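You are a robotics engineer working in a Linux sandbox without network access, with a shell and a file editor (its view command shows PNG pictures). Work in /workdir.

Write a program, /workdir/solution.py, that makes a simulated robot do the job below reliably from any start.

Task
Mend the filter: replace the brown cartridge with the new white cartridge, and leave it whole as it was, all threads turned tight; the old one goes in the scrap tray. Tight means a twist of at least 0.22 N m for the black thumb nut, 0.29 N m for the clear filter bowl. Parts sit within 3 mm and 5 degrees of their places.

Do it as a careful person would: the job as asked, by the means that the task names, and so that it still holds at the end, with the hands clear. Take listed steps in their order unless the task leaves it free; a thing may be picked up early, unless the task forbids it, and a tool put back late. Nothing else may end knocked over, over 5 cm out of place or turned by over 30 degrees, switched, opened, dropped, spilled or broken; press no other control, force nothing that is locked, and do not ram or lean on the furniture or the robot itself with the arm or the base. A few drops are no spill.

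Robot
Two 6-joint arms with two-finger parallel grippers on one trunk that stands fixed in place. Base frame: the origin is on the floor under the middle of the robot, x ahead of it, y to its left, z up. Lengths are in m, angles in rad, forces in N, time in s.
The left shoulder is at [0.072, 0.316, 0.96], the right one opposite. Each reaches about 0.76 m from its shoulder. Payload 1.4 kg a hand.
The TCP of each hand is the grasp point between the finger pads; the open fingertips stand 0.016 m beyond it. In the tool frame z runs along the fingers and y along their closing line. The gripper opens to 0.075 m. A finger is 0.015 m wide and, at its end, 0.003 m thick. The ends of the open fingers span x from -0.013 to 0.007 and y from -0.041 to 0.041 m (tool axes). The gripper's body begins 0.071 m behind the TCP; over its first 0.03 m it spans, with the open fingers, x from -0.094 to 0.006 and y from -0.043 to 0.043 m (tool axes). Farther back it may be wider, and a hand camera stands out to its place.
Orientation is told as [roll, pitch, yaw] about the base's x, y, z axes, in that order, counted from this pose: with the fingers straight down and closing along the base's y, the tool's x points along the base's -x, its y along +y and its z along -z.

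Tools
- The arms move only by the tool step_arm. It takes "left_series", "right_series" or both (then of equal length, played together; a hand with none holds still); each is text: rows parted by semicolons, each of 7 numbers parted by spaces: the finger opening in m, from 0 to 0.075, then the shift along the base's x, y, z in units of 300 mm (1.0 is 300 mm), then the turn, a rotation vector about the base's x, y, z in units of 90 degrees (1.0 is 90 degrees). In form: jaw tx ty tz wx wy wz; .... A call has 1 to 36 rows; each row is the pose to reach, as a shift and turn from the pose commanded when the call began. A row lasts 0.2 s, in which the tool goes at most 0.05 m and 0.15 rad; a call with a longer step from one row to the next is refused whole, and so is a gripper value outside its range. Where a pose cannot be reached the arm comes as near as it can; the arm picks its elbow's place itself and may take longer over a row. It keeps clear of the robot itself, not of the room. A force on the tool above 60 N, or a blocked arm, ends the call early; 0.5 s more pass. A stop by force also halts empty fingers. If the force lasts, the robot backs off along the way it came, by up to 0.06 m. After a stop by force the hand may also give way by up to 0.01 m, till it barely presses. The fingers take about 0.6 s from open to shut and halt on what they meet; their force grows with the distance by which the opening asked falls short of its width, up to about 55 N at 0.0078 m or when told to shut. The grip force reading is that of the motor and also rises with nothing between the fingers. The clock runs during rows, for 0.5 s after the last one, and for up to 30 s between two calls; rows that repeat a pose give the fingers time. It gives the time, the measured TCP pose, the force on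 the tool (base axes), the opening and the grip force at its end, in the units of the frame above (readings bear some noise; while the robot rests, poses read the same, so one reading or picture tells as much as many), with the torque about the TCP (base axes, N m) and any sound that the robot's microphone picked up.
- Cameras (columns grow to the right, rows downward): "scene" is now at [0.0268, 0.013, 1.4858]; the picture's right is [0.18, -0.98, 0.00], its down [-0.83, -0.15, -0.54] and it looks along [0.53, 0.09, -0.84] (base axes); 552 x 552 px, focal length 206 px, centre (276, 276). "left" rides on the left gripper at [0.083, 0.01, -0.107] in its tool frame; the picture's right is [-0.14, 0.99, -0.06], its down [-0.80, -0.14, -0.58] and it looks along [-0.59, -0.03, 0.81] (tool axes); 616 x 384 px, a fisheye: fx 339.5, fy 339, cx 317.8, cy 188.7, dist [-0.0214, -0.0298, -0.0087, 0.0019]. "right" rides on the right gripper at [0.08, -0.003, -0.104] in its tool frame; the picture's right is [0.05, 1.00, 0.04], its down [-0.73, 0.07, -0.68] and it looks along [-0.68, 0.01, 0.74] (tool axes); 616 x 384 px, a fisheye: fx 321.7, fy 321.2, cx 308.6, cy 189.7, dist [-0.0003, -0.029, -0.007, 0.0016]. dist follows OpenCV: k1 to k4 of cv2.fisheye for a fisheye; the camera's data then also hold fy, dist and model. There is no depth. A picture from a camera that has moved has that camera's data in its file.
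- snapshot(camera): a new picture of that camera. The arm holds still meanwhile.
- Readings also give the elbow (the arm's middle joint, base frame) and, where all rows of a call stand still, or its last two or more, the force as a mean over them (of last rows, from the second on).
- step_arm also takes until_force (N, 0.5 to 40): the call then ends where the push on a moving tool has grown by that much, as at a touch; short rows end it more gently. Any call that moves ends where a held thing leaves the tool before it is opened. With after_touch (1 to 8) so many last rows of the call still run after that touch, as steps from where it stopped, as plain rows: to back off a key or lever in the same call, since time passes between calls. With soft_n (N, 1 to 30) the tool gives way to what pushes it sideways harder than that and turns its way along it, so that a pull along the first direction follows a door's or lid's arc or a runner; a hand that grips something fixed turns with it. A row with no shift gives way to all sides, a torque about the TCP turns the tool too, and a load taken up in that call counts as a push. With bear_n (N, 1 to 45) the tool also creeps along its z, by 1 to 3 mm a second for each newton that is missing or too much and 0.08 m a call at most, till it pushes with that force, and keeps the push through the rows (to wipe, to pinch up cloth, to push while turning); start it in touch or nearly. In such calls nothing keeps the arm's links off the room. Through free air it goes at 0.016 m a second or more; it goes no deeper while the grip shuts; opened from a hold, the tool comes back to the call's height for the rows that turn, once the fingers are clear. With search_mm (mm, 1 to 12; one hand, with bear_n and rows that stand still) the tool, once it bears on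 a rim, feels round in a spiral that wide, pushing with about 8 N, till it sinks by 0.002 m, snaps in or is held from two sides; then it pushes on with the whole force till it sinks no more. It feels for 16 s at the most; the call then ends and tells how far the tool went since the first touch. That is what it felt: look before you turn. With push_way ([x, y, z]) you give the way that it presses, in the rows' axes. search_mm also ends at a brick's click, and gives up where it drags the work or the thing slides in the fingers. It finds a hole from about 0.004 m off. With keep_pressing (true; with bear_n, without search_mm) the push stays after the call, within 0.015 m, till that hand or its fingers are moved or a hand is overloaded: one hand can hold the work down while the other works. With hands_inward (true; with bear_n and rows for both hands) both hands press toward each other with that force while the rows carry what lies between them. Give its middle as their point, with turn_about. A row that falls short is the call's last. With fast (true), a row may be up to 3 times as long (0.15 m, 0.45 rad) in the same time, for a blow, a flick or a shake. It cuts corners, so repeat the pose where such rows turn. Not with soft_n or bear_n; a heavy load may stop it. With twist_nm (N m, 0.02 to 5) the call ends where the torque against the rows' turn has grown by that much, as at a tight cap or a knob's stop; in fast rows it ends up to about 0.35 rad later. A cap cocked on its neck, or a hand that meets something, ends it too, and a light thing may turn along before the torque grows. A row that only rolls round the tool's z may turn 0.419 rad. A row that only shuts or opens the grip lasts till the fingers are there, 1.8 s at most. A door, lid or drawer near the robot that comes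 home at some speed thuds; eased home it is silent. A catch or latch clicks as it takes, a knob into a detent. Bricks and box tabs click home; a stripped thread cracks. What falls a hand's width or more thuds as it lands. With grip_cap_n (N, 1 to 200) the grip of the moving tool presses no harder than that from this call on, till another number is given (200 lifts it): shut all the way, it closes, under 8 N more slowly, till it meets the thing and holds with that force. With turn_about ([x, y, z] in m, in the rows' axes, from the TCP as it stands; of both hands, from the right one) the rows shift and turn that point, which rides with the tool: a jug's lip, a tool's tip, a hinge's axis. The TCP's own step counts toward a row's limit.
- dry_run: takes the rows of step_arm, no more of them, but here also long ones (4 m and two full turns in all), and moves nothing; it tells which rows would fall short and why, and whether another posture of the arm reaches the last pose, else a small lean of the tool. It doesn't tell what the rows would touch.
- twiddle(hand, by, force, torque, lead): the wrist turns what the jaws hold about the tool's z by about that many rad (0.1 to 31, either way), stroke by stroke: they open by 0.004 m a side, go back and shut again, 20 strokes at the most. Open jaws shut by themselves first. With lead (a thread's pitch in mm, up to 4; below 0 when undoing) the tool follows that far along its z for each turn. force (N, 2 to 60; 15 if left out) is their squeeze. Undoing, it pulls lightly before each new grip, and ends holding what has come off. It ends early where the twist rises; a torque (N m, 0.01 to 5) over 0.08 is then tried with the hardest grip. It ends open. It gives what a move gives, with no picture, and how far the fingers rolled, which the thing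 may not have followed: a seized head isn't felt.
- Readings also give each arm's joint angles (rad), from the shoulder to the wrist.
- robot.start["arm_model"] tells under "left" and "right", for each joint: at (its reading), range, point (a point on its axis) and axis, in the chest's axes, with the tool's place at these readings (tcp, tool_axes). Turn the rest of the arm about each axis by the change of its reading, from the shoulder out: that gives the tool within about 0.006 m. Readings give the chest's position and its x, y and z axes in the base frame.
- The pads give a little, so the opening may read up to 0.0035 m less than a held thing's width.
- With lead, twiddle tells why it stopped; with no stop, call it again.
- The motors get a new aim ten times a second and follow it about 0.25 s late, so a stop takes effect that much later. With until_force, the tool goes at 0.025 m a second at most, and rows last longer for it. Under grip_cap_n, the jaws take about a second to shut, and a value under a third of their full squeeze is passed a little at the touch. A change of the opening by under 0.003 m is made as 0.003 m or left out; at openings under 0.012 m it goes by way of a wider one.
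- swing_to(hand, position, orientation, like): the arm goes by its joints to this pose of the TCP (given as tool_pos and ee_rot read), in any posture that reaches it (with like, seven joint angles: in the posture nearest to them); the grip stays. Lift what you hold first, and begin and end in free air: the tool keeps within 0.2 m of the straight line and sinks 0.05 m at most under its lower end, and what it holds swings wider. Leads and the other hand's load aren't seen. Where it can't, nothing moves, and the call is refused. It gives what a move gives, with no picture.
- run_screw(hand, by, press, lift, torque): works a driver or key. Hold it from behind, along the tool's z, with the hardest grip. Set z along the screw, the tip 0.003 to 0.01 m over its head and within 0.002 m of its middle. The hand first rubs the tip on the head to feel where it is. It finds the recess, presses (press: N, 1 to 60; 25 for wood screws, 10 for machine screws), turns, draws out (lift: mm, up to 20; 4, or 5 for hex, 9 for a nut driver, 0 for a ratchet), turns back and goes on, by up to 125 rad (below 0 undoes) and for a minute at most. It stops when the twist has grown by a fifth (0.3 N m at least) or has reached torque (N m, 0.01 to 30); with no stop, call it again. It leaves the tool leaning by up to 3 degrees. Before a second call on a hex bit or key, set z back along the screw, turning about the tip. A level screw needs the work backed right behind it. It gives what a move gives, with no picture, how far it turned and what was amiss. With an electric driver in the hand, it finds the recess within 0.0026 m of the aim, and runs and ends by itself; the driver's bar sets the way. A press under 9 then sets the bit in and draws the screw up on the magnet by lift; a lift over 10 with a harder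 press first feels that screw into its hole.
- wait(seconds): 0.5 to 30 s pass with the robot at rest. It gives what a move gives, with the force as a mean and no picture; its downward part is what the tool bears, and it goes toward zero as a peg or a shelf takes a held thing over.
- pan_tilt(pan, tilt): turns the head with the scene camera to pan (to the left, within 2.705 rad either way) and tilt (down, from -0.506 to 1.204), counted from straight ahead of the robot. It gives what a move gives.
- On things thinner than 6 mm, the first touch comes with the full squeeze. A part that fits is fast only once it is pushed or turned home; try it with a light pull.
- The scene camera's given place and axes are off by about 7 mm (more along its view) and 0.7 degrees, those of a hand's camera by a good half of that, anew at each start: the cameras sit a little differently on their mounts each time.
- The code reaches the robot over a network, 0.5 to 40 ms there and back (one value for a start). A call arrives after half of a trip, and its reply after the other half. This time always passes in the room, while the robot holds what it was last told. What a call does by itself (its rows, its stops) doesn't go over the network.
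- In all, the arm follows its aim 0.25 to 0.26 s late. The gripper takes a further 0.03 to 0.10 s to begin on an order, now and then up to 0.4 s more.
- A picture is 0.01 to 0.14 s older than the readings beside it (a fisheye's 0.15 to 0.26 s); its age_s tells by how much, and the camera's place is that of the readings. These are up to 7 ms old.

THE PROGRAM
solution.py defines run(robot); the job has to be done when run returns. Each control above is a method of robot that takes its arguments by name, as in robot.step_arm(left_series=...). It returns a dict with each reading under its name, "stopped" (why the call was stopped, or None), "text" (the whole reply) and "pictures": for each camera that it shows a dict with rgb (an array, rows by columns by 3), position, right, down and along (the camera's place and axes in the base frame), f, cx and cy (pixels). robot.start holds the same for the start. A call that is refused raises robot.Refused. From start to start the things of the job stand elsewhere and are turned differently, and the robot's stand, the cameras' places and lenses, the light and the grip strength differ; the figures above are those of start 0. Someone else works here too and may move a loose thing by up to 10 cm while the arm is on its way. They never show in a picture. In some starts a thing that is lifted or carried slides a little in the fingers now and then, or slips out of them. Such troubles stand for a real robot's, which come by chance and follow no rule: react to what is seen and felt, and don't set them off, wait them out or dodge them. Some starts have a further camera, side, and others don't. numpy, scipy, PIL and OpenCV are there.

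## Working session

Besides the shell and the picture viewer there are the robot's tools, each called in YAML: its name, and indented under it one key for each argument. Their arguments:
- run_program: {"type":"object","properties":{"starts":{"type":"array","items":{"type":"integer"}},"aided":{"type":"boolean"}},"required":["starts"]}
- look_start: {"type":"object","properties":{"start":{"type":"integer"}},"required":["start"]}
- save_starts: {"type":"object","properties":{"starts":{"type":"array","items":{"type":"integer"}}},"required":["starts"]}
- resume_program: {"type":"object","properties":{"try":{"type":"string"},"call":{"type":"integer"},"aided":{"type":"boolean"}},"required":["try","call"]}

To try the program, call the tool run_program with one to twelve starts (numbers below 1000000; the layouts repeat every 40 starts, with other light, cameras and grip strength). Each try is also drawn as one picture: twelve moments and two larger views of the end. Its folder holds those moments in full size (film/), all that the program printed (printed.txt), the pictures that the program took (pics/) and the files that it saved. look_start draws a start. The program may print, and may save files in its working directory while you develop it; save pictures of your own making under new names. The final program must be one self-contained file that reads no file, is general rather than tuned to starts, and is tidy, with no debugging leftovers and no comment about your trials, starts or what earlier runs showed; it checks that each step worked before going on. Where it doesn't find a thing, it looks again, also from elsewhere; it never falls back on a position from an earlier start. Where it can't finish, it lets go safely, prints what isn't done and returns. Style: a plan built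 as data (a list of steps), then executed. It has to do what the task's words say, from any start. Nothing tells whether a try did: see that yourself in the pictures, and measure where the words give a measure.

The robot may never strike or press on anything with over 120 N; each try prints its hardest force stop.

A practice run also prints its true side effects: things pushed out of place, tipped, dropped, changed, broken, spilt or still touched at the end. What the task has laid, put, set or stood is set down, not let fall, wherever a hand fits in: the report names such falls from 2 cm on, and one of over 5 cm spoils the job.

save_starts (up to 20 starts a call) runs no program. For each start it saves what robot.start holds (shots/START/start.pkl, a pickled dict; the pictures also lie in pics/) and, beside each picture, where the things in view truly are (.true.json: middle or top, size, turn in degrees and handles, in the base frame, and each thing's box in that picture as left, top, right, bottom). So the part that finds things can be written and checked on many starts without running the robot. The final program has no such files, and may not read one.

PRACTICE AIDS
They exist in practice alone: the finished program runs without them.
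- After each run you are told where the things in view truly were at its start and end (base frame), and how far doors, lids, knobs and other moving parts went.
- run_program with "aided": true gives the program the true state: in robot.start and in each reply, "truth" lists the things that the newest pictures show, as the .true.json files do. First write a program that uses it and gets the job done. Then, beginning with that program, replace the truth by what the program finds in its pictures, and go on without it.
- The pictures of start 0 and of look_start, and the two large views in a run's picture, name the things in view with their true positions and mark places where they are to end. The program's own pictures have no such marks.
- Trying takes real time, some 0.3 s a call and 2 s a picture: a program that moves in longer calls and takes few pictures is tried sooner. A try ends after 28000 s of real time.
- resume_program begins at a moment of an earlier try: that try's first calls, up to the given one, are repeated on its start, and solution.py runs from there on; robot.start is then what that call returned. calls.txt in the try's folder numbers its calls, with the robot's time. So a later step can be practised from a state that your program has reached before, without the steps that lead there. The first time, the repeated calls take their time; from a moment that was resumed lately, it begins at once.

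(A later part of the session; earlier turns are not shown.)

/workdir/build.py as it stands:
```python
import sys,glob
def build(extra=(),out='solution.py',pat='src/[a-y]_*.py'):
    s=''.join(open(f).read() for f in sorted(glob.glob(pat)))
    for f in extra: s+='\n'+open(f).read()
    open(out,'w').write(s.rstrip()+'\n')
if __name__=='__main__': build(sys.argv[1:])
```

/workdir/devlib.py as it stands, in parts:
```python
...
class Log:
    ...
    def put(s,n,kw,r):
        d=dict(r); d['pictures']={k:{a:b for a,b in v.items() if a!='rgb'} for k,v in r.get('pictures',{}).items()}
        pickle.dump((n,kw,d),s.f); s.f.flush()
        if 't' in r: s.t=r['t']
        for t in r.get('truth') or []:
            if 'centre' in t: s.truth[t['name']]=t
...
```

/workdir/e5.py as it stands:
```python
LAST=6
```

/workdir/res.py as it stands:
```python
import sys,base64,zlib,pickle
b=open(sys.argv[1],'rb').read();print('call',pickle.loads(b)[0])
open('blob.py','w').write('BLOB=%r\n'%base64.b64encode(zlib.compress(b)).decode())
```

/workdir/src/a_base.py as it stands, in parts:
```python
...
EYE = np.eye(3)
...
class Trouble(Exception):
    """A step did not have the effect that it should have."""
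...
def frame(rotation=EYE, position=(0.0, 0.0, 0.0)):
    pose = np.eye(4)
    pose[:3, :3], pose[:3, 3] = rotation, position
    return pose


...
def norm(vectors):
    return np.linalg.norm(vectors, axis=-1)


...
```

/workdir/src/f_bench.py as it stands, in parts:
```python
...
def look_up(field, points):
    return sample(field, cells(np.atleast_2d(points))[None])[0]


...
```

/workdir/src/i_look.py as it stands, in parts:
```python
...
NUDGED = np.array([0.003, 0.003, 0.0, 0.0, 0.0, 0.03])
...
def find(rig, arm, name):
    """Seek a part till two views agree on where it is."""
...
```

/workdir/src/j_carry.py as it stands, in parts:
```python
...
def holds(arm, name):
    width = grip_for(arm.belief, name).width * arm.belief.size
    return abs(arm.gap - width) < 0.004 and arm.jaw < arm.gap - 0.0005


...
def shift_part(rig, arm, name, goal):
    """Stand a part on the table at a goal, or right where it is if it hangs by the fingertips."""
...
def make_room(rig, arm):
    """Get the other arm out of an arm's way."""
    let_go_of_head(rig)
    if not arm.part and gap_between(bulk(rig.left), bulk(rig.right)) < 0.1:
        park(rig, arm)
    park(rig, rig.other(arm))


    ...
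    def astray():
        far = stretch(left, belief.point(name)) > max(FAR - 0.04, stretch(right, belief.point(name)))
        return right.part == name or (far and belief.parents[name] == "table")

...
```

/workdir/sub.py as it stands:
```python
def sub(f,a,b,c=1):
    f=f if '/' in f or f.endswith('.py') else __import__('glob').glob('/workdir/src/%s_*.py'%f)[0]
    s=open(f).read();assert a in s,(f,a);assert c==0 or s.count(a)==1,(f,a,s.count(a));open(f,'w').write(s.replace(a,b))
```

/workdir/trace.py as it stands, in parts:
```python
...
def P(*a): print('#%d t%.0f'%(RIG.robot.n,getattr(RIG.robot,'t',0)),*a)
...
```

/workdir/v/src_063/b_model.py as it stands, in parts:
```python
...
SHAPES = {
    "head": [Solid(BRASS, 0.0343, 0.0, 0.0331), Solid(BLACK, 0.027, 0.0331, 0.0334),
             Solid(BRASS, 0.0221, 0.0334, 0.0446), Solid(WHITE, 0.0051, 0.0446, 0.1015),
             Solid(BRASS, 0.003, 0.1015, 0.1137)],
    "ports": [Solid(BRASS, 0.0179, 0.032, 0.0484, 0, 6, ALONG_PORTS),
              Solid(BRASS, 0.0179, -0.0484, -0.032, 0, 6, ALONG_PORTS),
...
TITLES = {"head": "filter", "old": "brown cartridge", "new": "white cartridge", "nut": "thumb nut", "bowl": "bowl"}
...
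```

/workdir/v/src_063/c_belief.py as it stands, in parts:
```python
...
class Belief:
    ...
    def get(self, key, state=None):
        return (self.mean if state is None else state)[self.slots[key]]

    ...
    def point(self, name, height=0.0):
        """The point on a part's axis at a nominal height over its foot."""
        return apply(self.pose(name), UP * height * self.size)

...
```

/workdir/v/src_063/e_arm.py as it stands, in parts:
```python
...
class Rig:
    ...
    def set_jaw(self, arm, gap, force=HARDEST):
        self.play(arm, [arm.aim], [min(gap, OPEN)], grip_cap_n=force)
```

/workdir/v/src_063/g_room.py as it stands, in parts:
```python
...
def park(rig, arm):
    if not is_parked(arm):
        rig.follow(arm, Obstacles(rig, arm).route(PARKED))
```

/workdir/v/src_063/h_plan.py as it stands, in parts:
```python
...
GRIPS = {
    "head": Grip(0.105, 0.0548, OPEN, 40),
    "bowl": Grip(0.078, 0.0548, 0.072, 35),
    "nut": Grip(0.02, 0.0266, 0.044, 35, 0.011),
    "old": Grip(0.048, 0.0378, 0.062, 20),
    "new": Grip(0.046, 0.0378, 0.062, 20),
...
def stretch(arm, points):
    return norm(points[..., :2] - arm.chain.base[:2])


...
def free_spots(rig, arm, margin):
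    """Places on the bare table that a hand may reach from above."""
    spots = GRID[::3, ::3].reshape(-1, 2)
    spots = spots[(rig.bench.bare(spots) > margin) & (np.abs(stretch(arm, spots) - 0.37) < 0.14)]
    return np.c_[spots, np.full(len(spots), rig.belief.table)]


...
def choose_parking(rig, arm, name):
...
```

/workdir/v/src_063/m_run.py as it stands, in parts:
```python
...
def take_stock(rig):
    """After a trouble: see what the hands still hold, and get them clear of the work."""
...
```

```bash
cd /workdir && cat > e_.py <<'EOF'
from sub import sub
sub('j', '''    rig.set_jaw(arm, 0.0, GRIPS[name].force)
    if not holds(arm, name):
        rig.lost.add(name)
        raise Trouble(f"the {TITLES[name]} is not between the fingers")
''', '''    rig.lost.add(name)  # till the fingers have it
    rig.set_jaw(arm, 0.0, GRIPS[name].force)
    if not holds(arm, name):
        raise Trouble(f"the {TITLES[name]} is not between the fingers")
    rig.lost.discard(name)
''')
sub('j', '''    if name in rig.lost and name not in (left.part, right.part):
        make_room(rig, left)
        find(rig, left, name)
    if astray():
        make_room(rig, right)
''', '''    if name in rig.lost and left.part != name and not astray():
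        make_room(rig, left)
        find(rig, left, name)
    if astray():
        rig.lost |= {name} - {right.part}
        make_room(rig, right)
''')
EOF
python e_.py && python build.py devlib.py trace.py e5.py blob.py && grep -n "close_on" src/*.py; cat src/k_screw.py
```

```text
src/j_carry.py:17:def close_on(rig, arm, name):
src/j_carry.py:93:        close_on(rig, arm, name)
src/j_carry.py:216:    close_on(rig, arm, name)
# --------------------------------------------------------------------------
# Turning threads: the left hand turns, the right one holds the head
# --------------------------------------------------------------------------

DRAGGING, SEATED = 0.1, 0.2  # twists in N m that a running thread gives seldom, and never
LAST_TURNS = 0.0025  # a part that is seen so near its seat may well be on it
NEARLY_HOME = 0.004  # a part that stops higher over its seat has not run down its thread


def arc(point, shift, first, last, step=0.3):
    """Poses of the hand that turn it about the upright line through a point, which shifts meanwhile."""
    shares = np.linspace(0, 1, int(abs(last - first) / step) + 2)[1:]
    return [grip_pose(point + shift * share, first + (last - first) * share) for share in shares]


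def free_sweep(rig):
    """The least and greatest yaw at which the left hand keeps off the right one, the more so after troubles."""
    arm, holder = rig.left, bulk(rig.right)
    point = rig.belief.point("head", SEATS["bowl"] + GRIPS["bowl"].height)
    yaws = np.linspace(*sweep(rig, rig.belief.pose("head")), 25)
    gaps = [gap_between(arm_spheres(arm, arm.stretch_to(grip_pose(point, yaw)), OPEN), holder) for yaw in yaws]
    return yaws[gaps >= np.minimum(0.014 + 0.003 * len(arm.shunned), np.median(gaps))][[0, -1]]


def twist(rig):
    """The clockwise torque of the left hand, by its wrist's give and by the motors, whichever is less."""
    arm = rig.left
    clockwise = -arm.chain.links(arm.joints)[2][5, 2]
    torques = np.array([clockwise * STIFFNESS[5] * (arm.aim - arm.joints)[5], rig.reply["left_torque"][2]])
    friction = np.array([STIFFNESS[5] * arm.trail[5], 0.08])
    return min(torques - np.clip(torques, -friction, friction), key=abs)


def height_over_head(belief, name):
    return (belief.point(name) - belief.point("head"))[2] / belief.size


def thread_height(belief, name):
    """How far a part is over its seat."""
    return height_over_head(belief, name) - SEATS[name]


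def note_turn(belief, name, angle):
    travel_along = THREADS[name].pitch * angle / (2 * np.pi)
    height = np.clip(thread_height(belief, name) + travel_along, -0.001, THREADS[name].length + 0.002)
    belief.mean[belief.slots[name][2]] = SEATS[name] + height
    belief.loosen(name, [0, 0, travel_along, 0, 0, 0])
    belief.loosen("head", NUDGED / 3)


def may_have_caught(belief, name):
    return over_head(belief, name, belief.point(name)) and thread_height(belief, name) < THREADS[name].length + 0.012


def note_caught(belief, name):
    height = SEATS[name] + min(thread_height(belief, name), THREADS[name].length)
    belief.put(name, "head", [0, 0, height, 0, 0, 0], RAISED / 2)


def stroke(rig, name, first, last, squeeze, rise, pull, step=0.3):
    """Open, swing to one yaw, close and turn to another; tell how far the hand has risen in the turn.

    Where the fingers turn out to be off the part's middle, the next stroke of that way makes up for it.
    """
    arm, point = rig.left, rig.belief.point(name, GRIPS[name].height)
    way = np.sign(round(last - first))
    aside = arm.off_middle[way] * level(first)
    back = arm.path(arc(point, aside, yaw_of(arm.pose), first))
    swing = [arm.aim] + arm.aims(back)
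    for joints in back:
        arm.pass_through(joints)
    turning = arm.aims(arm.path(arc(point + aside, UP * rise - aside, first, last, step)), PULL * pull)
    aims = swing + swing[-1:] * 6 + turning + turning[-1:] * 2
    jaws = [GRIPS[name].opening * (row <= len(swing)) for row in range(len(aims))]
    rig.play(arm, aims, jaws, fast=True, grip_cap_n=squeeze)
    if not holds_port(rig):
        raise Trouble("the head has slipped from the right hand")
    if not holds(arm, name):
        lose(rig, name)
        raise Trouble(f"the {TITLES[name]} is not between the fingers")
    miss = (point - apply(arm.pose, GRIP_LINE)) @ level(last)
    arm.off_middle[way] = np.clip(arm.off_middle[way] + 0.4 * abs(way) * miss, -0.008, 0.008)
    note_turn(rig.belief, name, last - first)
    return arm.pose[2, 3] - point[2]


def comes_off(rig, name):
    """Try whether the gripped part follows the hand up, or is fast on the head."""
    belief, arm, start, holder = rig.belief, rig.left, rig.left.pose, rig.right.pose
    rig.set_jaw(arm, 0.0, GRIPS[name].force)
    for pull, least in ((0.008, 0.0025), (0.016, 0.009)):
        rig.glide(arm, shifted(start, UP * pull), 0.004, rest=3)
        if offset(start, arm.pose)[2] < least or offset(holder, rig.right.pose)[2] > 0.0015:
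            rig.relax(arm)
            note_caught(belief, name)
            return False
    if arm.part != name:
        belief.put(name, "left", [-GRIP_LINE[0], 0, -GRIPS[name].height * belief.size, 0, 0, 0], GRIPPED + RAISED)
    return True


def unscrew(rig, name):
    """Turn a part back, pulling lightly, till it is free in the hand."""
    belief, arm, thread = rig.belief, rig.left, THREADS[name]
    first, last = free_sweep(rig)
    straddle(rig, arm, name, first)
    stuck = True
    for count in range(int(4 * np.pi * thread.length / thread.pitch / (last - first))):
        if stuck and thread_height(belief, name) < NEARLY_HOME:
            rise = stroke(rig, name, first, last, HARDEST, 0.003, 3.0, 0.08)
        else:
            if stuck:  # a part that has dropped back on its thread locks till it is turned in
                stroke(rig, name, last, first, thread.squeeze, 0.0, -1.5)
            rise = stroke(rig, name, first, last, thread.squeeze, 0.003, 3.0)
        stuck = twist(rig) < -SEATED
        if rise > 0.0038 and comes_off(rig, name):
            return
        if count % 4 == 0 or stuck:
            belief.loosen("head", NUDGED)
            check(rig, arm, "head")
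    raise Trouble(f"the {TITLES[name]} does not come off")


def come_beside_head(rig, name, height, yaw):
    """Bring the held part to a height beside the head, on a side where there is room."""
    arm, over, obstacles = rig.left, on_head(rig.belief, height), Obstacles(rig, rig.left)
    poses = [carrying(arm, name, shifted(over, -0.05 * level(bearing(arm, over[:3, 3]) + side)), yaw) for side in YAWS]
    travel(rig, arm, easiest(poses, lambda pose: obstacles.strain([pose], arm.spread),
                             f"bringing the {TITLES[name]} to the head", 0.3 * np.abs(YAWS)))


def start_thread(rig, name):
    """Set a part squarely on its thread and give it a first turn."""
    belief, arm, thread = rig.belief, rig.left, THREADS[name]
    last, first = free_sweep(rig)
    top = SEATS[name] + thread.length
    take_for_fitting(rig, arm, name, on_head(belief, top))
    clear = lift_needed(rig, name, belief.point("head")) / belief.size
    come_beside_head(rig, name, clear, first - 0.2)
    check_grip(rig, arm, name, "head")
    centre_over_head(rig, arm, name, clear - 0.002, first - 0.2, 0.002)
    centre_over_head(rig, arm, name, top + 0.008, first, 0.0009)
    rig.glide(arm, carrying(arm, name, on_head(belief, top - 0.001), first), 0.003, -3 * PULL, rest=2)
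    start, axis = arm.pose, belief.point("head")
    turning = [spun(start, axis, angle) for angle in np.linspace(0, last - first, 15)[1:]]
    rig.follow(arm, arm.path(turning), -4 * PULL, rest=3)
    belief.loosen("head", NUDGED / 3)
    belief.loosen(name, GRIPPED)
    check_from_both_sides(rig, arm, name, "head")
    if height_over_head(belief, name) > top + 0.0012 and comes_off(rig, name):
        raise Trouble(f"the {TITLES[name]} has not caught its thread")
    note_caught(belief, name)


def run_down(rig, name):
    """Turn a part down to its seat, in a grip so light that it slips there."""
    arm, thread = rig.left, THREADS[name]
    last, first = free_sweep(rig)
    for count in range(int(3 * np.pi * thread.length / thread.pitch / (first - last))):
        stroke(rig, name, first, last, thread.squeeze, thread.pitch * (last - first) / (2 * np.pi), -1.5 * (count < 3))
        height = thread_height(rig.belief, name)
        if height < -0.0005 or twist(rig) > (DRAGGING if height < LAST_TURNS else SEATED):
            break
        if count % 4 == 3:
            check(rig, arm, "head")
    rig.relax(arm)
    rig.set_jaw(arm, GRIPS[name].opening)


def looks_seated(rig, name):
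    rig.belief.loosen("head", NUDGED)
    check_from_both_sides(rig, rig.left, "head", name)
    return thread_height(rig.belief, name) < NEARLY_HOME


def tighten(rig, name):
    """Turn a part on in the hardest grip, little by little, till its twist is well over what is asked."""
    belief, arm, thread = rig.belief, rig.left, THREADS[name]
    last, first = free_sweep(rig)
    reached = 0.0
    for _ in range(8):
        yaw = first - 0.03
        stroke(rig, name, first, yaw, HARDEST, 0.0, 0.0)
        point, firm = belief.point(name, GRIPS[name].height), 0
        while yaw > last and firm < 2:
            step = 0.01 if firm else np.clip((thread.torque - twist(rig)) / 7, 0.025, 0.08)
            rig.follow(arm, arm.path([grip_pose(point, yaw - step)]), rest=2)
            yaw, firm = yaw - step, firm + 1 if twist(rig) > thread.torque else 0
        before, reached = reached, twist(rig)
        rig.relax(arm)
        note_turn(belief, name, yaw - first)
        belief.loosen("head", NUDGED)
        if firm == 2 or min(before, reached) > 0.7 * thread.torque:  # smooth pads may slip at less
            print(f"The {TITLES[name]} is tightened with {reached:.2f} N m.")
            return
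        check(rig, arm, "head")
    raise Trouble(f"the {TITLES[name]} does not get tight")
```

resume_program:
  try: "063_start151"
  call: 143
  aided: true

```text
start 151: the program ran to its end; ended at 570 s after 65 calls; force stops 0; side effects: none; picture: runs/066_start151/film.png
truly, at the start (base frame, m): brass filter head middle [0.192, 0.509, 0.796], turned -95.0 degrees; white cartridge middle [0.504, -0.072, 0.778], turned 80.0 degrees; black thumb nut middle [0.192, 0.509, 0.848], turned 168.0 degrees; clear filter bowl middle [0.192, 0.509, 0.821], turned 28.0 degrees; brown cartridge middle [0.192, 0.509, 0.812], turned -95.0 degrees; scrap tray top [0.29, 0.254, 0.745], turned 72.0 degrees; scrap tray middle [0.29, 0.254, 0.754], turned 72.0 degrees; filter leaflet middle [0.561, 0.412, 0.879], turned -78.0 degrees; filter parts tray middle [0.528, -0.02, 0.749], turned -75.0 degrees
truly, at the end (base frame, m): brass filter head middle [0.301, -0.007, 0.796], turned -68.0 degrees; white cartridge middle [0.504, -0.072, 0.778], turned 80.0 degrees; black thumb nut middle [0.695, -0.109, 0.764], turned -165.0 degrees; clear filter bowl middle [0.442, 0.175, 0.788], turned 83.0 degrees; brown cartridge middle [0.302, -0.007, 0.812], turned -66.0 degrees; scrap tray top [0.29, 0.254, 0.745], turned 72.0 degrees; grey spacer middle [0.604, 0.547, 1.449], turned -81.0 degrees; white tree stand middle [0.714, 0.409, 1.514], turned -81.0 degrees
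```

```bash
cd /workdir && cut -c1-220 runs/066_start151/out.txt | grep -v "let_go_of_head\|take_stock ->" | tail -40; python mont.py v/a.png 3 0.6 $(ls runs/066_start151/fit*.jpg | head -9)
```

```text
#143 t384 STEP 5 unscrew the thumb nut and set it aside real 0 cpu 0 size 0.954 table 0.7439
#146 t393   search r nut False 42 first 0.30/32 top 0.62/20 0.57/19 0.55/24 0.52/25 table [ 0.677 -0.116  0.022  0.863  1.471 -0.   ] || nut [0.695, -0.109, 0.764] y-165 t90
#148 t400   search r nut True 42 first 0.48/28 top 0.64/32 0.56/31 0.49/34 0.49/29 table [ 0.685 -0.117  0.021  1.607  0.036  0.   ] || nut [0.695, -0.109, 0.764] y-165 t90
#150 t407   search r nut True 42 first 0.35/44 top 0.57/46 0.57/20 0.57/18 0.56/15 table [ 0.691 -0.11   0.022  1.575  0.06  -0.   ] || nut [0.695, -0.109, 0.764] y-165 t90
#150 t407 TROUBLE Trouble('there is no room for standing the thumb nut up') easiest<turn_up<<lambda><recover<retrieve<take_off || head [0.301, -0.007, 0.796] y-68 t0 | nut [0.695, -0.109, 0.764] y-165 t90 | bowl [0.442, 
Trying to unscrew the thumb nut and set it aside: there is no room for standing the thumb nut up
#156 t419   search r nut False 42 first 0.44/35 top 0.51/33 0.50/33 0.49/31 0.47/21 table [ 0.691 -0.11   0.022  1.575  0.06  -0.   ] || nut [0.695, -0.109, 0.764] y-165 t90
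#158 t425   search r nut False 42 first 0.44/31 top 0.65/19 0.53/17 0.52/13 0.51/31 table [ 0.691 -0.11   0.022  1.575  0.06  -0.   ] || nut [0.695, -0.109, 0.764] y-165 t90
#160 t433   search r nut False 42 first 0.40/28 top 0.62/31 0.55/28 0.52/27 0.52/21 table [ 0.691 -0.11   0.022  1.575  0.06  -0.   ] || nut [0.695, -0.109, 0.764] y-165 t90
#164 t443 TROUBLE Trouble('there is no room for looking') easiest<face<find<recover<retrieve<take_off || head [0.301, -0.007, 0.796] y-68 t0 | nut [0.695, -0.109, 0.764] y-165 t90 | bowl [0.442, 0.175, 0.788] y83 t0 | ol
Trying to unscrew the thumb nut and set it aside: there is no room for looking
#167 t451   search r nut False 42 first 0.43/35 top 0.57/33 0.57/25 0.53/24 0.52/31 table [ 0.691 -0.11   0.022  1.575  0.06  -0.   ] || nut [0.695, -0.109, 0.764] y-165 t90
#169 t457   search r nut False 42 first 0.40/31 top 0.51/32 0.47/40 0.46/39 0.42/31 table [ 0.691 -0.11   0.022  1.575  0.06  -0.   ] || nut [0.695, -0.109, 0.764] y-165 t90
#171 t464   search r nut False 42 first 0.41/28 top 0.60/31 0.50/29 0.49/29 0.49/29 table [ 0.691 -0.11   0.022  1.575  0.06  -0.   ] || nut [0.695, -0.109, 0.764] y-165 t90
#175 t475 TROUBLE Trouble('there is no room for looking') easiest<face<find<recover<retrieve<take_off || head [0.301, -0.007, 0.796] y-68 t0 | nut [0.695, -0.109, 0.764] y-165 t90 | bowl [0.442, 0.175, 0.788] y83 t0 | ol
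Trying to unscrew the thumb nut and set it aside: there is no room for looking
#178 t483   search r nut False 42 first 0.40/35 top 0.56/21 0.55/25 0.54/32 0.52/19 table [ 0.691 -0.11   0.022  1.575  0.06  -0.   ] || nut [0.695, -0.109, 0.764] y-165 t90
#180 t489   search r nut False 42 first 0.40/31 top 0.54/31 0.48/41 0.46/39 0.44/29 table [ 0.691 -0.11   0.022  1.575  0.06  -0.   ] || nut [0.695, -0.109, 0.764] y-165 t90
#182 t496   search r nut False 42 first 0.39/28 top 0.59/31 0.57/29 0.51/29 0.49/29 table [ 0.691 -0.11   0.022  1.575  0.06  -0.   ] || nut [0.695, -0.109, 0.764] y-165 t90
#186 t506 TROUBLE Trouble('there is no room for looking') easiest<face<find<recover<retrieve<take_off || head [0.301, -0.007, 0.796] y-68 t0 | nut [0.695, -0.109, 0.764] y-165 t90 | bowl [0.442, 0.175, 0.788] y83 t0 | ol
Trying to unscrew the thumb nut and set it aside: there is no room for looking
#189 t514   search r nut False 42 first 0.38/35 top 0.46/31 0.46/25 0.45/34 0.45/21 table [ 0.691 -0.11   0.022  1.575  0.06  -0.   ] || nut [0.695, -0.109, 0.764] y-165 t90
#191 t520   search r nut False 42 first 0.42/31 top 0.65/19 0.60/17 0.53/31 0.48/28 table [ 0.691 -0.11   0.022  1.575  0.06  -0.   ] || nut [0.695, -0.109, 0.764] y-165 t90
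#193 t528   search r nut False 42 first 0.36/28 top 0.55/31 0.52/21 0.47/29 0.47/27 table [ 0.691 -0.11   0.022  1.575  0.06  -0.   ] || nut [0.695, -0.109, 0.764] y-165 t90
#197 t538 TROUBLE Trouble('there is no room for looking') easiest<face<find<recover<retrieve<take_off || head [0.301, -0.007, 0.796] y-68 t0 | nut [0.695, -0.109, 0.764] y-165 t90 | bowl [0.442, 0.175, 0.788] y83 t0 | ol
Trying to unscrew the thumb nut and set it aside: there is no room for looking
#200 t546   search r nut False 42 first 0.40/35 top 0.50/34 0.50/31 0.46/22 0.43/33 table [ 0.691 -0.11   0.022  1.575  0.06  -0.   ] || nut [0.695, -0.109, 0.764] y-165 t90
#202 t553   search r nut False 42 first 0.47/31 top 0.53/31 0.52/40 0.48/28 0.47/31 table [ 0.691 -0.11   0.022  1.575  0.06  -0.   ] || nut [0.695, -0.109, 0.764] y-165 t90
#204 t560   search r nut False 42 first 0.37/28 top 0.61/31 0.58/21 0.51/27 0.48/20 table [ 0.691 -0.11   0.022  1.575  0.06  -0.   ] || nut [0.695, -0.109, 0.764] y-165 t90
#208 t570 TROUBLE Trouble('there is no room for looking') easiest<face<find<recover<retrieve<take_off || head [0.301, -0.007, 0.796] y-68 t0 | nut [0.695, -0.109, 0.764] y-165 t90 | bowl [0.442, 0.175, 0.788] y83 t0 | ol
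Trying to unscrew the thumb nut and set it aside: there is no room for looking
#208 t570 GAVE UP
Not done: unscrew the thumb nut and set it aside; let go of the head; put the brown cartridge in the scrap tray; put the white cartridge on the rod; hold the head again; screw the thumb nut on tight; screw the bowl on ti
real time 244.8760530948639 cpu 92.479472219
```

View /workdir/v/a.png

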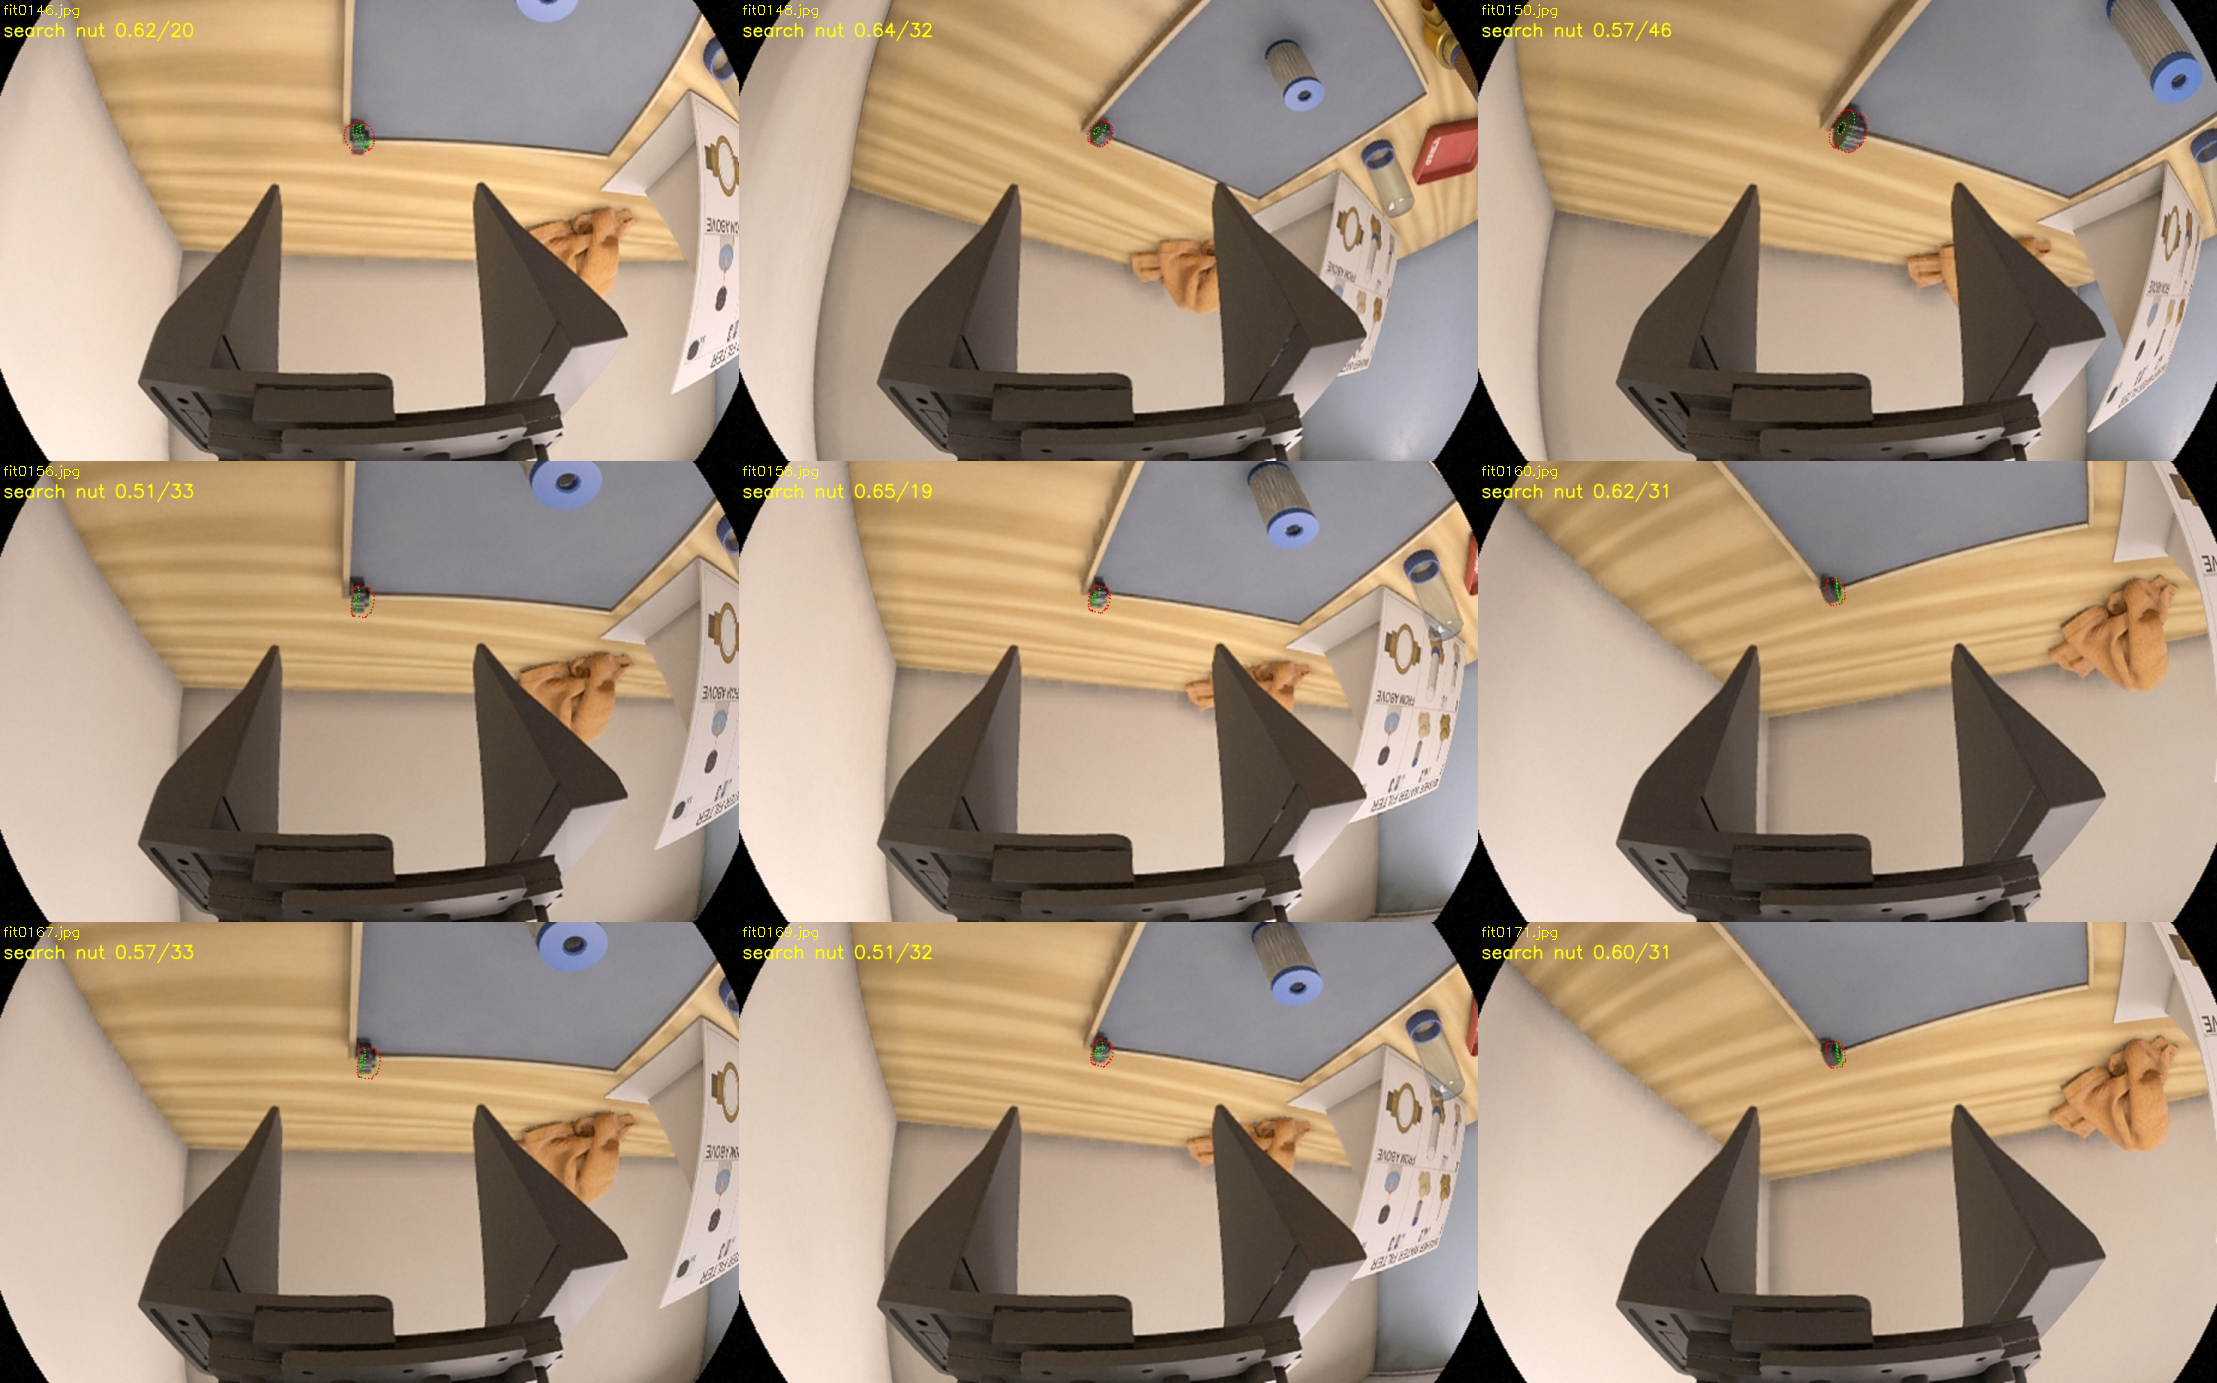

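```bash
cd /workdir && cat drop.py topple.py; sed -n 1,200p trace.py | grep -n "def run" -A45
```

```text
DROPS=[([0.449, 0.446, 0.791], [('nut', 1, 0.5)]), ([0.442, 0.244, 0.797], [('nut', 2, 0.4), ('old', 1, 0.5)]), ([0.536, 0.267, 0.791], [('new', 1, 0.3), ('nut', 1, 0.8)]), ([0.483, 0.111, 0.803], [('old', 1, 0.3)]), ([0.489, 0.25, 0.787], [('new', 1, 0.7), ('bowl', 2, 0.5)]), ([0.419, 0.324, 0.797], [('nut', 1, 0.1)]), ([0.515, 0.188, 0.79], [('nut', 2, 0.9), ('new', 1, 0.5)]), ([0.396, 0.27, 0.803], [('old', 1, 0.8), ('nut', 1, 0.6)]), ([0.192, 0.509, 0.796], [('bowl', 1, 0.3)]), ([0.519, 0.259, 0.791], [('new', 1, 1.0)]), ([0.432, 0.209, 0.8], [('head', 1, 0.5), ('nut', 2, 0.1)]), ([0.355, 0.267, 0.792], [('old', 1, 0.1), ('bowl', 2, 0.95)])]

CNT={};MINE=[]
def HOOK(rig,i):
    if i==1:
        c=rig.robot.truth['brass filter head']['centre'];MINE[:]=min(DROPS,key=lambda d:norm(np.subtract(d[0],c)))[1];P('DROPS',MINE)
@wrap('travel')
def _(g,rig,arm,pose):
    n=arm.part
    if n:
        CNT[n]=CNT.get(n,0)+1
        for name,k,f in MINE:
            if (name,k)==(n,CNT[n]):
                path=Obstacles(rig,arm).route(arm.stretch_to(pose));rig.follow(arm,path[:max(1,int(round(f*len(path))))])
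                P('INJECT',n,rig.belief.point(n));rig.set_jaw(arm,arm.gap+.008);rig.set_jaw(arm,0.0)
                raise Trouble('injected: the held thing left the tool')
    g(rig,arm,pose)

CNT=[0]
LAST=3
@wrap('set_down')
def _(g,rig,arm,name,goal,yaw):
    if name=='head' and not CNT[0]:
        CNT[0]=1;b=rig.belief
        rig.reach(arm, carrying(arm, name, shifted(goal, UP * 0.008), yaw), stride=0.015);lower(rig,arm,name,goal,yaw)
        rig.set_jaw(arm,OPEN);rig.set_jaw(arm,0.0,6);start=arm.pose
        d=max((start[:3,0]*s for s in (1,-1)),key=lambda d:rig.bench.bare(goal[:3,3]+.12*d)[0]);d=unit(d*[1,1,0])
        axis=np.cross(UP,d);lever=UP*.105-.034*d
        lose(rig,name);arm.burden=NO_LOAD
        rig.follow(arm,arm.path([shifted(start,turn(axis*a)@lever-lever) for a in np.linspace(0,1.45,20)]),rest=3)
        rig.set_jaw(arm,OPEN);rig.glide(arm,shifted(arm.pose,UP*.12));P('INJECT toppled',d)
        raise Trouble('injected: toppled')
    g(rig,arm,name,goal,yaw)
```

```bash
cd /workdir && cat > stray.py <<'EOF'

def HOOK(rig,i):
    if i!=9: return
    b=rig.belief;arm=rig.right
    for name in ('nut','bowl'):
        old=b.get(name).copy()
        try:
            make_room(rig,arm)
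            spots=free_spots(rig,arm,0.05)
            spots=spots[(stretch(rig.left,spots)>0.6)&(look_up(rig.bench.from_edges,spots)>.06)&(look_up(rig.bench.from_walls,spots)>.1)]
            spots=np.array([s for s in spots if all(norm((s-b.point(o))[:2])>.11 for o in SHAPES if o!=name) and all(norm((s-t)[:2])>.1 for t in TAKEN)])
            spot=spots[np.abs(stretch(rig.left,spots)-.63).argmin()];TAKEN.append(spot)
            shift_part(rig,arm,name,frame(EYE,spot));park(rig,arm)
            P('INJECT strayed',name,old[:3],spot)
            b.put(name,'table',old,NUDGED)
        except (Trouble,ValueError,IndexError) as t:
            P('INJECT failed',name,repr(t));take_stock(rig)
            if arm.part: shift_part(rig,arm,name,frame(EYE,choose_parking(rig,arm,name)))
            park(rig,arm)
TAKEN=[]
EOF
grep -n "HOOK" devlib.py trace.py; python build.py devlib.py trace.py stray.py
```

```text
trace.py:90:        if 'HOOK' in globals(): HOOK(rig,i)
```

run_program:
  starts: [162,163,164,166]
  aided: true

```text
start 162: the program ran to its end; ended at 991 s after 458 calls; force stops 0; side effects: none; picture: runs/067_start162/film.png
truly, at the start (base frame, m): brass filter head middle [0.439, 0.271, 0.793], turned -68.0 degrees; white cartridge middle [0.406, -0.378, 0.775], turned 13.0 degrees; black thumb nut middle [0.439, 0.271, 0.846], turned 111.0 degrees; clear filter bowl middle [0.439, 0.271, 0.82], turned -140.0 degrees; brown cartridge middle [0.439, 0.271, 0.809], turned -68.0 degrees; scrap tray top [0.43, 0.042, 0.741], turned -95.0 degrees; scrap tray middle [0.43, 0.042, 0.75], turned -95.0 degrees; filter leaflet middle [0.687, 0.194, 0.867], turned -90.0 degrees; filter parts tray middle [0.511, -0.315, 0.744],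 turned -89.0 degrees
truly, at the end (base frame, m): brass filter head middle [0.442, 0.269, 0.793], turned -68.0 degrees; white cartridge middle [0.441, 0.27, 0.809], turned 80.0 degrees; black thumb nut middle [0.442, 0.269, 0.844], turned -21.0 degrees; clear filter bowl middle [0.442, 0.269, 0.817], turned -31.0 degrees; brown cartridge middle [0.43, 0.042, 0.769], turned -46.0 degrees; scrap tray top [0.43, 0.042, 0.741], turned -95.0 degrees

start 163: the program ran to its end; ended at 1069 s after 416 calls; force stops 0; side effects: none; picture: runs/067_start163/film.png
truly, at the start (base frame, m): brass filter head middle [0.442, 0.244, 0.797], turned -109.0 degrees; white cartridge middle [0.444, -0.353, 0.778], turned -122.0 degrees; black thumb nut middle [0.442, 0.244, 0.849], turned -109.0 degrees; clear filter bowl middle [0.442, 0.244, 0.822], turned -109.0 degrees; brown cartridge middle [0.442, 0.244, 0.813], turned -109.0 degrees; scrap tray top [0.513, -0.007, 0.744], turned -38.0 degrees; scrap tray middle [0.513, -0.007, 0.753], turned -38.0 degrees
truly, at the end (base frame, m): brass filter head middle [0.442, 0.244, 0.797], turned -108.0 degrees; white cartridge middle [0.443, 0.244, 0.813], turned 72.0 degrees; black thumb nut middle [0.442, 0.244, 0.849], turned 36.0 degrees; clear filter bowl middle [0.442, 0.244, 0.822], turned -50.0 degrees; brown cartridge middle [0.514, -0.007, 0.773], turned -25.0 degrees; scrap tray top [0.513, -0.007, 0.744], turned -38.0 degrees

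start 164: the program ran to its end; ended at 969 s after 418 calls; force stops 0; side effects: none; picture: runs/067_start164/film.png
truly, at the start (base frame, m): brass filter head middle [0.536, 0.267, 0.791], turned -118.0 degrees; white cartridge middle [0.57, -0.282, 0.773], turned 60.0 degrees; black thumb nut middle [0.536, 0.267, 0.843], turned -160.0 degrees; clear filter bowl middle [0.536, 0.267, 0.817], turned 46.0 degrees; brown cartridge middle [0.536, 0.267, 0.807], turned -118.0 degrees; scrap tray top [0.516, 0.068, 0.74], turned -73.0 degrees; scrap tray middle [0.516, 0.068, 0.749], turned -73.0 degrees; filter parts tray middle [0.577, -0.208, 0.743], turned -71.0 degrees
truly, at the end (base frame, m): brass filter head middle [0.537, 0.266, 0.791], turned -119.0 degrees; white cartridge middle [0.536, 0.265, 0.807], turned 141.0 degrees; black thumb nut middle [0.537, 0.266, 0.842], turned -22.0 degrees; clear filter bowl middle [0.537, 0.266, 0.816], turned -27.0 degrees; brown cartridge middle [0.52, 0.069, 0.768], turned -92.0 degrees; scrap tray top [0.516, 0.068, 0.74], turned -73.0 degrees

start 166: the program ran to its end; ended at 1041 s after 446 calls; force stops 0; side effects: none; picture: runs/067_start166/film.png
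truly, at the start (base frame, m): brass filter head middle [0.489, 0.25, 0.787], turned -116.0 degrees; white cartridge middle [0.557, -0.319, 0.768], turned 86.0 degrees; black thumb nut middle [0.489, 0.25, 0.841], turned -116.0 degrees; clear filter bowl middle [0.489, 0.25, 0.813], turned -116.0 degrees; brown cartridge middle [0.489, 0.25, 0.804], turned -116.0 degrees; scrap tray top [0.561, 0.066, 0.734], turned -99.0 degrees; hall door middle [-0.07, 0.705, 0.995], turned to 0.0 degrees (shut 0.0, open 100.0); scrap tray middle [0.561, 0.066, 0.743], turned -99.0 degrees; filter parts tray middle [0.615, -0.205, 0.737], turned -77.0 degrees
truly, at the end (base frame, m): brass filter head middle [0.494, 0.252, 0.787], turned -116.0 degrees; white cartridge middle [0.494, 0.252, 0.804], turned -147.0 degrees; black thumb nut middle [0.494, 0.252, 0.841], turned -7.0 degrees; clear filter bowl middle [0.494, 0.252, 0.813], turned 46.0 degrees; brown cartridge middle [0.557, 0.061, 0.763], turned 141.0 degrees; scrap tray top [0.561, 0.066, 0.734], turned -99.0 degrees
truly, parts that move: hall door turns from 0 (shut) to 100 (open) degrees: 0 at the start, 0 to 0 on the way, 0 at the end
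```

```bash
cd /workdir && for r in runs/067_*; do echo $r; grep -E "INJECT|TROUBLE|tightened|mended|Not done" $r/out.txt | cut -c1-170; done
```

```text
runs/067_start162
#172 t388 TROUBLE Trouble('the white cartridge has slid down through the fingers') check_grip<take<shift_part<fitting_arm<fit_cartridge || head [0.438, 0.205, 0.793] y-26
#185 t410 TROUBLE Trouble('the white cartridge is not where it should be') check<check_grip<set_down<shift_part<fitting_arm<fit_cartridge || head [0.438, 0.205, 0.793] y-
#264 t577 INJECT failed nut Trouble('there is no room for taking the thumb nut')
#265 t580 INJECT failed bowl ValueError('operands could not be broadcast together with shapes (0,) (2,) ')
The thumb nut is tightened with 0.61 N m.
The bowl is tightened with 0.71 N m.
#431 t945 STEP 12 let go of the mended filter real 1823 cpu 96 size 0.974 table 0.7365
runs/067_start163
#223 t580 INJECT failed nut Trouble('there is no room for taking the thumb nut')
#224 t584 INJECT failed bowl Trouble('there is no room for taking the bowl')
The thumb nut is tightened with 0.54 N m.
The bowl is tightened with 0.79 N m.
#388 t1016 STEP 12 let go of the mended filter real 2074 cpu 75 size 0.992 table 0.7425
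runs/067_start164
#239 t530 INJECT failed nut Trouble('there is no room for taking the thumb nut')
#240 t534 INJECT failed bowl Trouble('there is no room for taking the bowl')
The thumb nut is tightened with 0.56 N m.
The bowl is tightened with 0.73 N m.
#392 t919 STEP 12 let go of the mended filter real 1977 cpu 70 size 0.961 table 0.7385
runs/067_start166
#232 t533 INJECT failed nut Trouble('there is no room for taking the thumb nut')
#233 t536 INJECT failed bowl Trouble('there is no room for taking the bowl')
#268 t592 TROUBLE Trouble('the thumb nut has not caught its thread') start_thread<screw_on || head [0.467, 0.222, 0.787] y155 t0 | nut [0.468, 0.223, 0.867] y-77 t1 | bow
The thumb nut is tightened with 0.58 N m.
#337 t793 TROUBLE Trouble('the bowl has moved') seen_grip<straddle<take<take_for_fitting<start_thread<screw_on || head [0.466, 0.223, 0.787] y155 t0 | nut [0.466, 0.223, 
The bowl is tightened with 0.74 N m.
#417 t981 STEP 12 let go of the mended filter real 1965 cpu 90 size 1.001 table 0.7340
```

```bash
cd /workdir && sed -i 's/arm=rig.right/arm=rig.left/; s/spots=free_spots(rig,arm,0.05)/spots=free_spots(rig,rig.right,0.035)/; s/stretch(rig.left,spots)>0.6)/stretch(rig.left,spots)>0.565)/; s/-\.63)/-.58)/' stray.py && python res.py runs/067_start163/s9.pkl && echo LAST=12 > e5.py && python build.py devlib.py trace.py stray.py e5.py blob.py
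```

```text
call 221
```

resume_program:
  try: "067_start163"
  call: 221
  aided: true

```text
start 163: the program ran to its end; ended at 1544 s after 375 calls; force stops 0; side effects: filter head is still touched; picture: runs/068_start163/film.png
truly, at the start (base frame, m): brass filter head middle [0.442, 0.244, 0.797], turned -109.0 degrees; white cartridge middle [0.444, -0.353, 0.778], turned -122.0 degrees; black thumb nut middle [0.442, 0.244, 0.849], turned -109.0 degrees; clear filter bowl middle [0.442, 0.244, 0.822], turned -109.0 degrees; brown cartridge middle [0.442, 0.244, 0.813], turned -109.0 degrees; scrap tray top [0.513, -0.007, 0.744], turned -38.0 degrees; scrap tray middle [0.513, -0.007, 0.753], turned -38.0 degrees
truly, at the end (base frame, m): brass filter head middle [0.436, 0.203, 0.797], turned -25.0 degrees; white cartridge middle [0.436, 0.203, 0.813], turned 161.0 degrees; black thumb nut middle [0.436, 0.203, 0.849], turned 106.0 degrees; clear filter bowl middle [0.436, 0.203, 0.822], turned -93.0 degrees; brown cartridge middle [0.514, -0.007, 0.773], turned -25.0 degrees; scrap tray top [0.513, -0.007, 0.744], turned -38.0 degrees; scrap tray middle [0.513, -0.007, 0.753], turned -38.0 degrees; filter leaflet middle [0.769, 0.077, 0.877], turned -99.0 degrees
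```

```bash
cd /workdir && grep -E "INJECT|TROUBLE|tightened|Not done|search|STEP|set_down|shift_part" runs/068_start163/out.txt | cut -c1-200
```

```text
#221 t570 STEP 9 hold the head again real 0 cpu 1 size 0.988 table 0.7410
#240 t614 INJECT strayed nut [0.5379 0.2575 0.0001] [ 0.332 -0.212  0.741]
#256 t643 INJECT strayed bowl [0.4889 0.3911 0.0001] [ 0.428  -0.14    0.7409]
#265 t658 STEP 10 screw the thumb nut on tight real 109 cpu 8 size 0.988 table 0.7410
#267 t663 TROUBLE Trouble('the thumb nut is not where it should be') check<seen_grip<straddle<take<take_for_fitting<start_thread<screw_on || head [0.44, 0.199, 0.797] y-24 t0 | nut [0.335, -0.209, 0.7
#280 t688   search l nut False 56 first 0.00/34 top 0.47/24 0.41/23 0.41/20 0.35/39 table [0.538 0.257 0.    0.    0.    1.112] || nut [0.335, -0.209, 0.748] y-61 t0
#282 t696   search l nut False 56 first 0.00/31 top 0.49/25 0.49/22 0.40/24 0.40/21 table [0.538 0.257 0.    0.    0.    1.112] || nut [0.335, -0.209, 0.748] y-61 t0
#284 t705   search l nut True 56 first 0.01/31 top 0.85/22 0.77/20 0.65/26 0.64/28 table [ 0.332 -0.213  0.     0.     0.     0.   ] || nut [0.335, -0.209, 0.748] y-61 t0
#286 t716   search l nut True 42 first 0.89/48 top 0.89/48 0.65/50 0.56/62 0.53/49 table [ 0.333 -0.219  0.001  0.     0.     0.   ] || nut [0.335, -0.209, 0.748] y-61 t0
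#289 t730   search r nut True 42 first 0.82/38 top 0.82/38 0.63/38 0.62/49 0.58/38 table [ 0.331 -0.217 -0.     0.     0.    -0.   ] || nut [0.335, -0.209, 0.748] y-61 t0
#291 t740   search r nut True 42 first 0.91/54 top 0.91/54 0.71/56 0.57/53 0.49/65 table [ 0.332 -0.219  0.     0.     0.     0.   ] || nut [0.335, -0.209, 0.748] y-61 t0
#296 t754 TROUBLE Trouble("something is in the right hand's way") reach<straddle<take<shift_part<retrieve<screw_on || head [0.44, 0.199, 0.797] y-24 t0 | nut [0.335, -0.209, 0.748] y-61 t0 | bowl [0.4
#302 t762   search r nut True 42 first 0.81/38 top 0.81/38 0.65/38 0.62/49 0.59/38 table [ 0.331 -0.218 -0.     0.     0.    -0.   ] || nut [0.335, -0.209, 0.748] y-61 t0
#304 t771   search r nut True 42 first 0.90/55 top 0.90/55 0.67/55 0.51/53 0.48/67 table [ 0.331 -0.219  0.     0.     0.     0.   ] || nut [0.335, -0.209, 0.748] y-61 t0
The thumb nut is tightened with 0.55 N m.
#427 t1104 STEP 11 screw the bowl on tight real 1028 cpu 72 size 0.988 table 0.7416
#429 t1113 TROUBLE Trouble('the bowl is not where it should be') check<seen_grip<straddle<take<take_for_fitting<start_thread<screw_on || head [0.438, 0.203, 0.797] y-25 t0 | nut [0.438, 0.203, 0.849] 
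#442 t1138   search l bowl True 57 first 0.01/103 top 0.51/88 0.45/89 0.43/94 0.33/73 table [ 0.551  0.048  0.023  1.275 -1.038 -0.   ] || bowl [0.431, -0.129, 0.789] y91 t0
#444 t1150   search l bowl True 56 first 0.00/123 top 0.77/152 0.76/152 0.75/151 0.41/121 table [ 0.43  -0.138  0.002  0.     0.     0.   ] || bowl [0.431, -0.129, 0.789] y91 t0
#446 t1164   search l bowl False 56 first 0.00/0 top 0.46/65 0.45/60 0.36/62 0.31/55 table [ 0.43  -0.138  0.002  0.     0.     0.   ] || bowl [0.431, -0.129, 0.789] y91 t0
#448 t1172   search l bowl False 56 first 0.00/0 top 0.45/76 0.44/82 0.41/79 0.30/83 table [ 0.43  -0.138  0.002  0.     0.     0.   ] || bowl [0.431, -0.129, 0.789] y91 t0
#454 t1190   search l bowl False 56 first 0.00/0 top 0.20/73 0.19/85 0.19/127 0.17/112 table [ 0.43  -0.138  0.002  0.     0.     0.   ] || bowl [0.431, -0.129, 0.789] y91 t0
#456 t1199   search l bowl False 56 first 0.00/0 top 0.30/111 0.23/81 0.22/111 0.21/122 table [ 0.43  -0.138  0.002  0.     0.     0.   ] || bowl [0.431, -0.129, 0.789] y91 t0
#458 t1207   search l bowl True 42 first 0.82/61 top 0.82/61 0.57/41 0.40/135 0.38/107 table [ 0.429 -0.142  0.     0.     0.     0.   ] || bowl [0.431, -0.129, 0.789] y91 t0
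#460 t1217   search l bowl True 42 first 0.72/158 top 0.72/158 0.72/158 0.35/179 0.35/162 table [ 0.431 -0.137  0.001  0.     0.    -0.   ] || bowl [0.431, -0.129, 0.789] y91 t0
#463 t1233   search r bowl True 42 first 0.64/129 top 0.64/129 0.64/129 0.37/130 0.35/131 table [ 0.429 -0.14   0.     0.     0.    -0.   ] || bowl [0.431, -0.129, 0.789] y91 t0
#465 t1240   search r bowl True 42 first 0.79/163 top 0.79/163 0.79/163 0.38/187 0.34/185 table [ 0.429 -0.139 -0.     0.     0.     0.   ] || bowl [0.431, -0.129, 0.789] y91 t0
#494 t1294 TROUBLE Trouble('the bowl is not where it should be') check<seen_grip<straddle<take<take_for_fitting<start_thread<screw_on || head [0.438, 0.203, 0.797] y-24 t0 | nut [0.438, 0.203, 0.849] 
#504 t1305 TROUBLE Trouble('the right arm has fallen short') send<send<play<follow<glide<release<let_go_of_head<<lambda><make_room<retrieve<screw_on || head [0.438, 0.202, 0.797] y-23 t0 | nut [0.438,
#517 t1330   search l bowl True 57 first 0.05/104 top 0.76/103 0.75/105 0.75/105 0.75/103 table [ 0.333 -0.177  0.029 -1.565  0.193  0.   ] || bowl [0.341, -0.118, 0.768] y-180 t90
#519 t1340   search l bowl True 43 first 0.15/133 top 0.75/155 0.75/155 0.69/154 0.69/152 table [ 0.333 -0.176  0.03  -1.565  0.192 -0.   ] || bowl [0.341, -0.118, 0.768] y-180 t90
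#532 t1373   search l bowl True 42 first 0.63/121 top 0.63/121 0.63/120 0.62/121 0.45/91 table [ 0.501  0.387 -0.     0.     0.     0.   ] || bowl [0.495, 0.397, 0.789] y95 t0
#534 t1382   search l bowl True 42 first 0.77/155 top 0.77/155 0.77/155 0.35/160 0.34/178 table [0.502 0.386 0.    0.    0.    0.   ] || bowl [0.495, 0.397, 0.789] y95 t0
The bowl is tightened with 0.69 N m.
```

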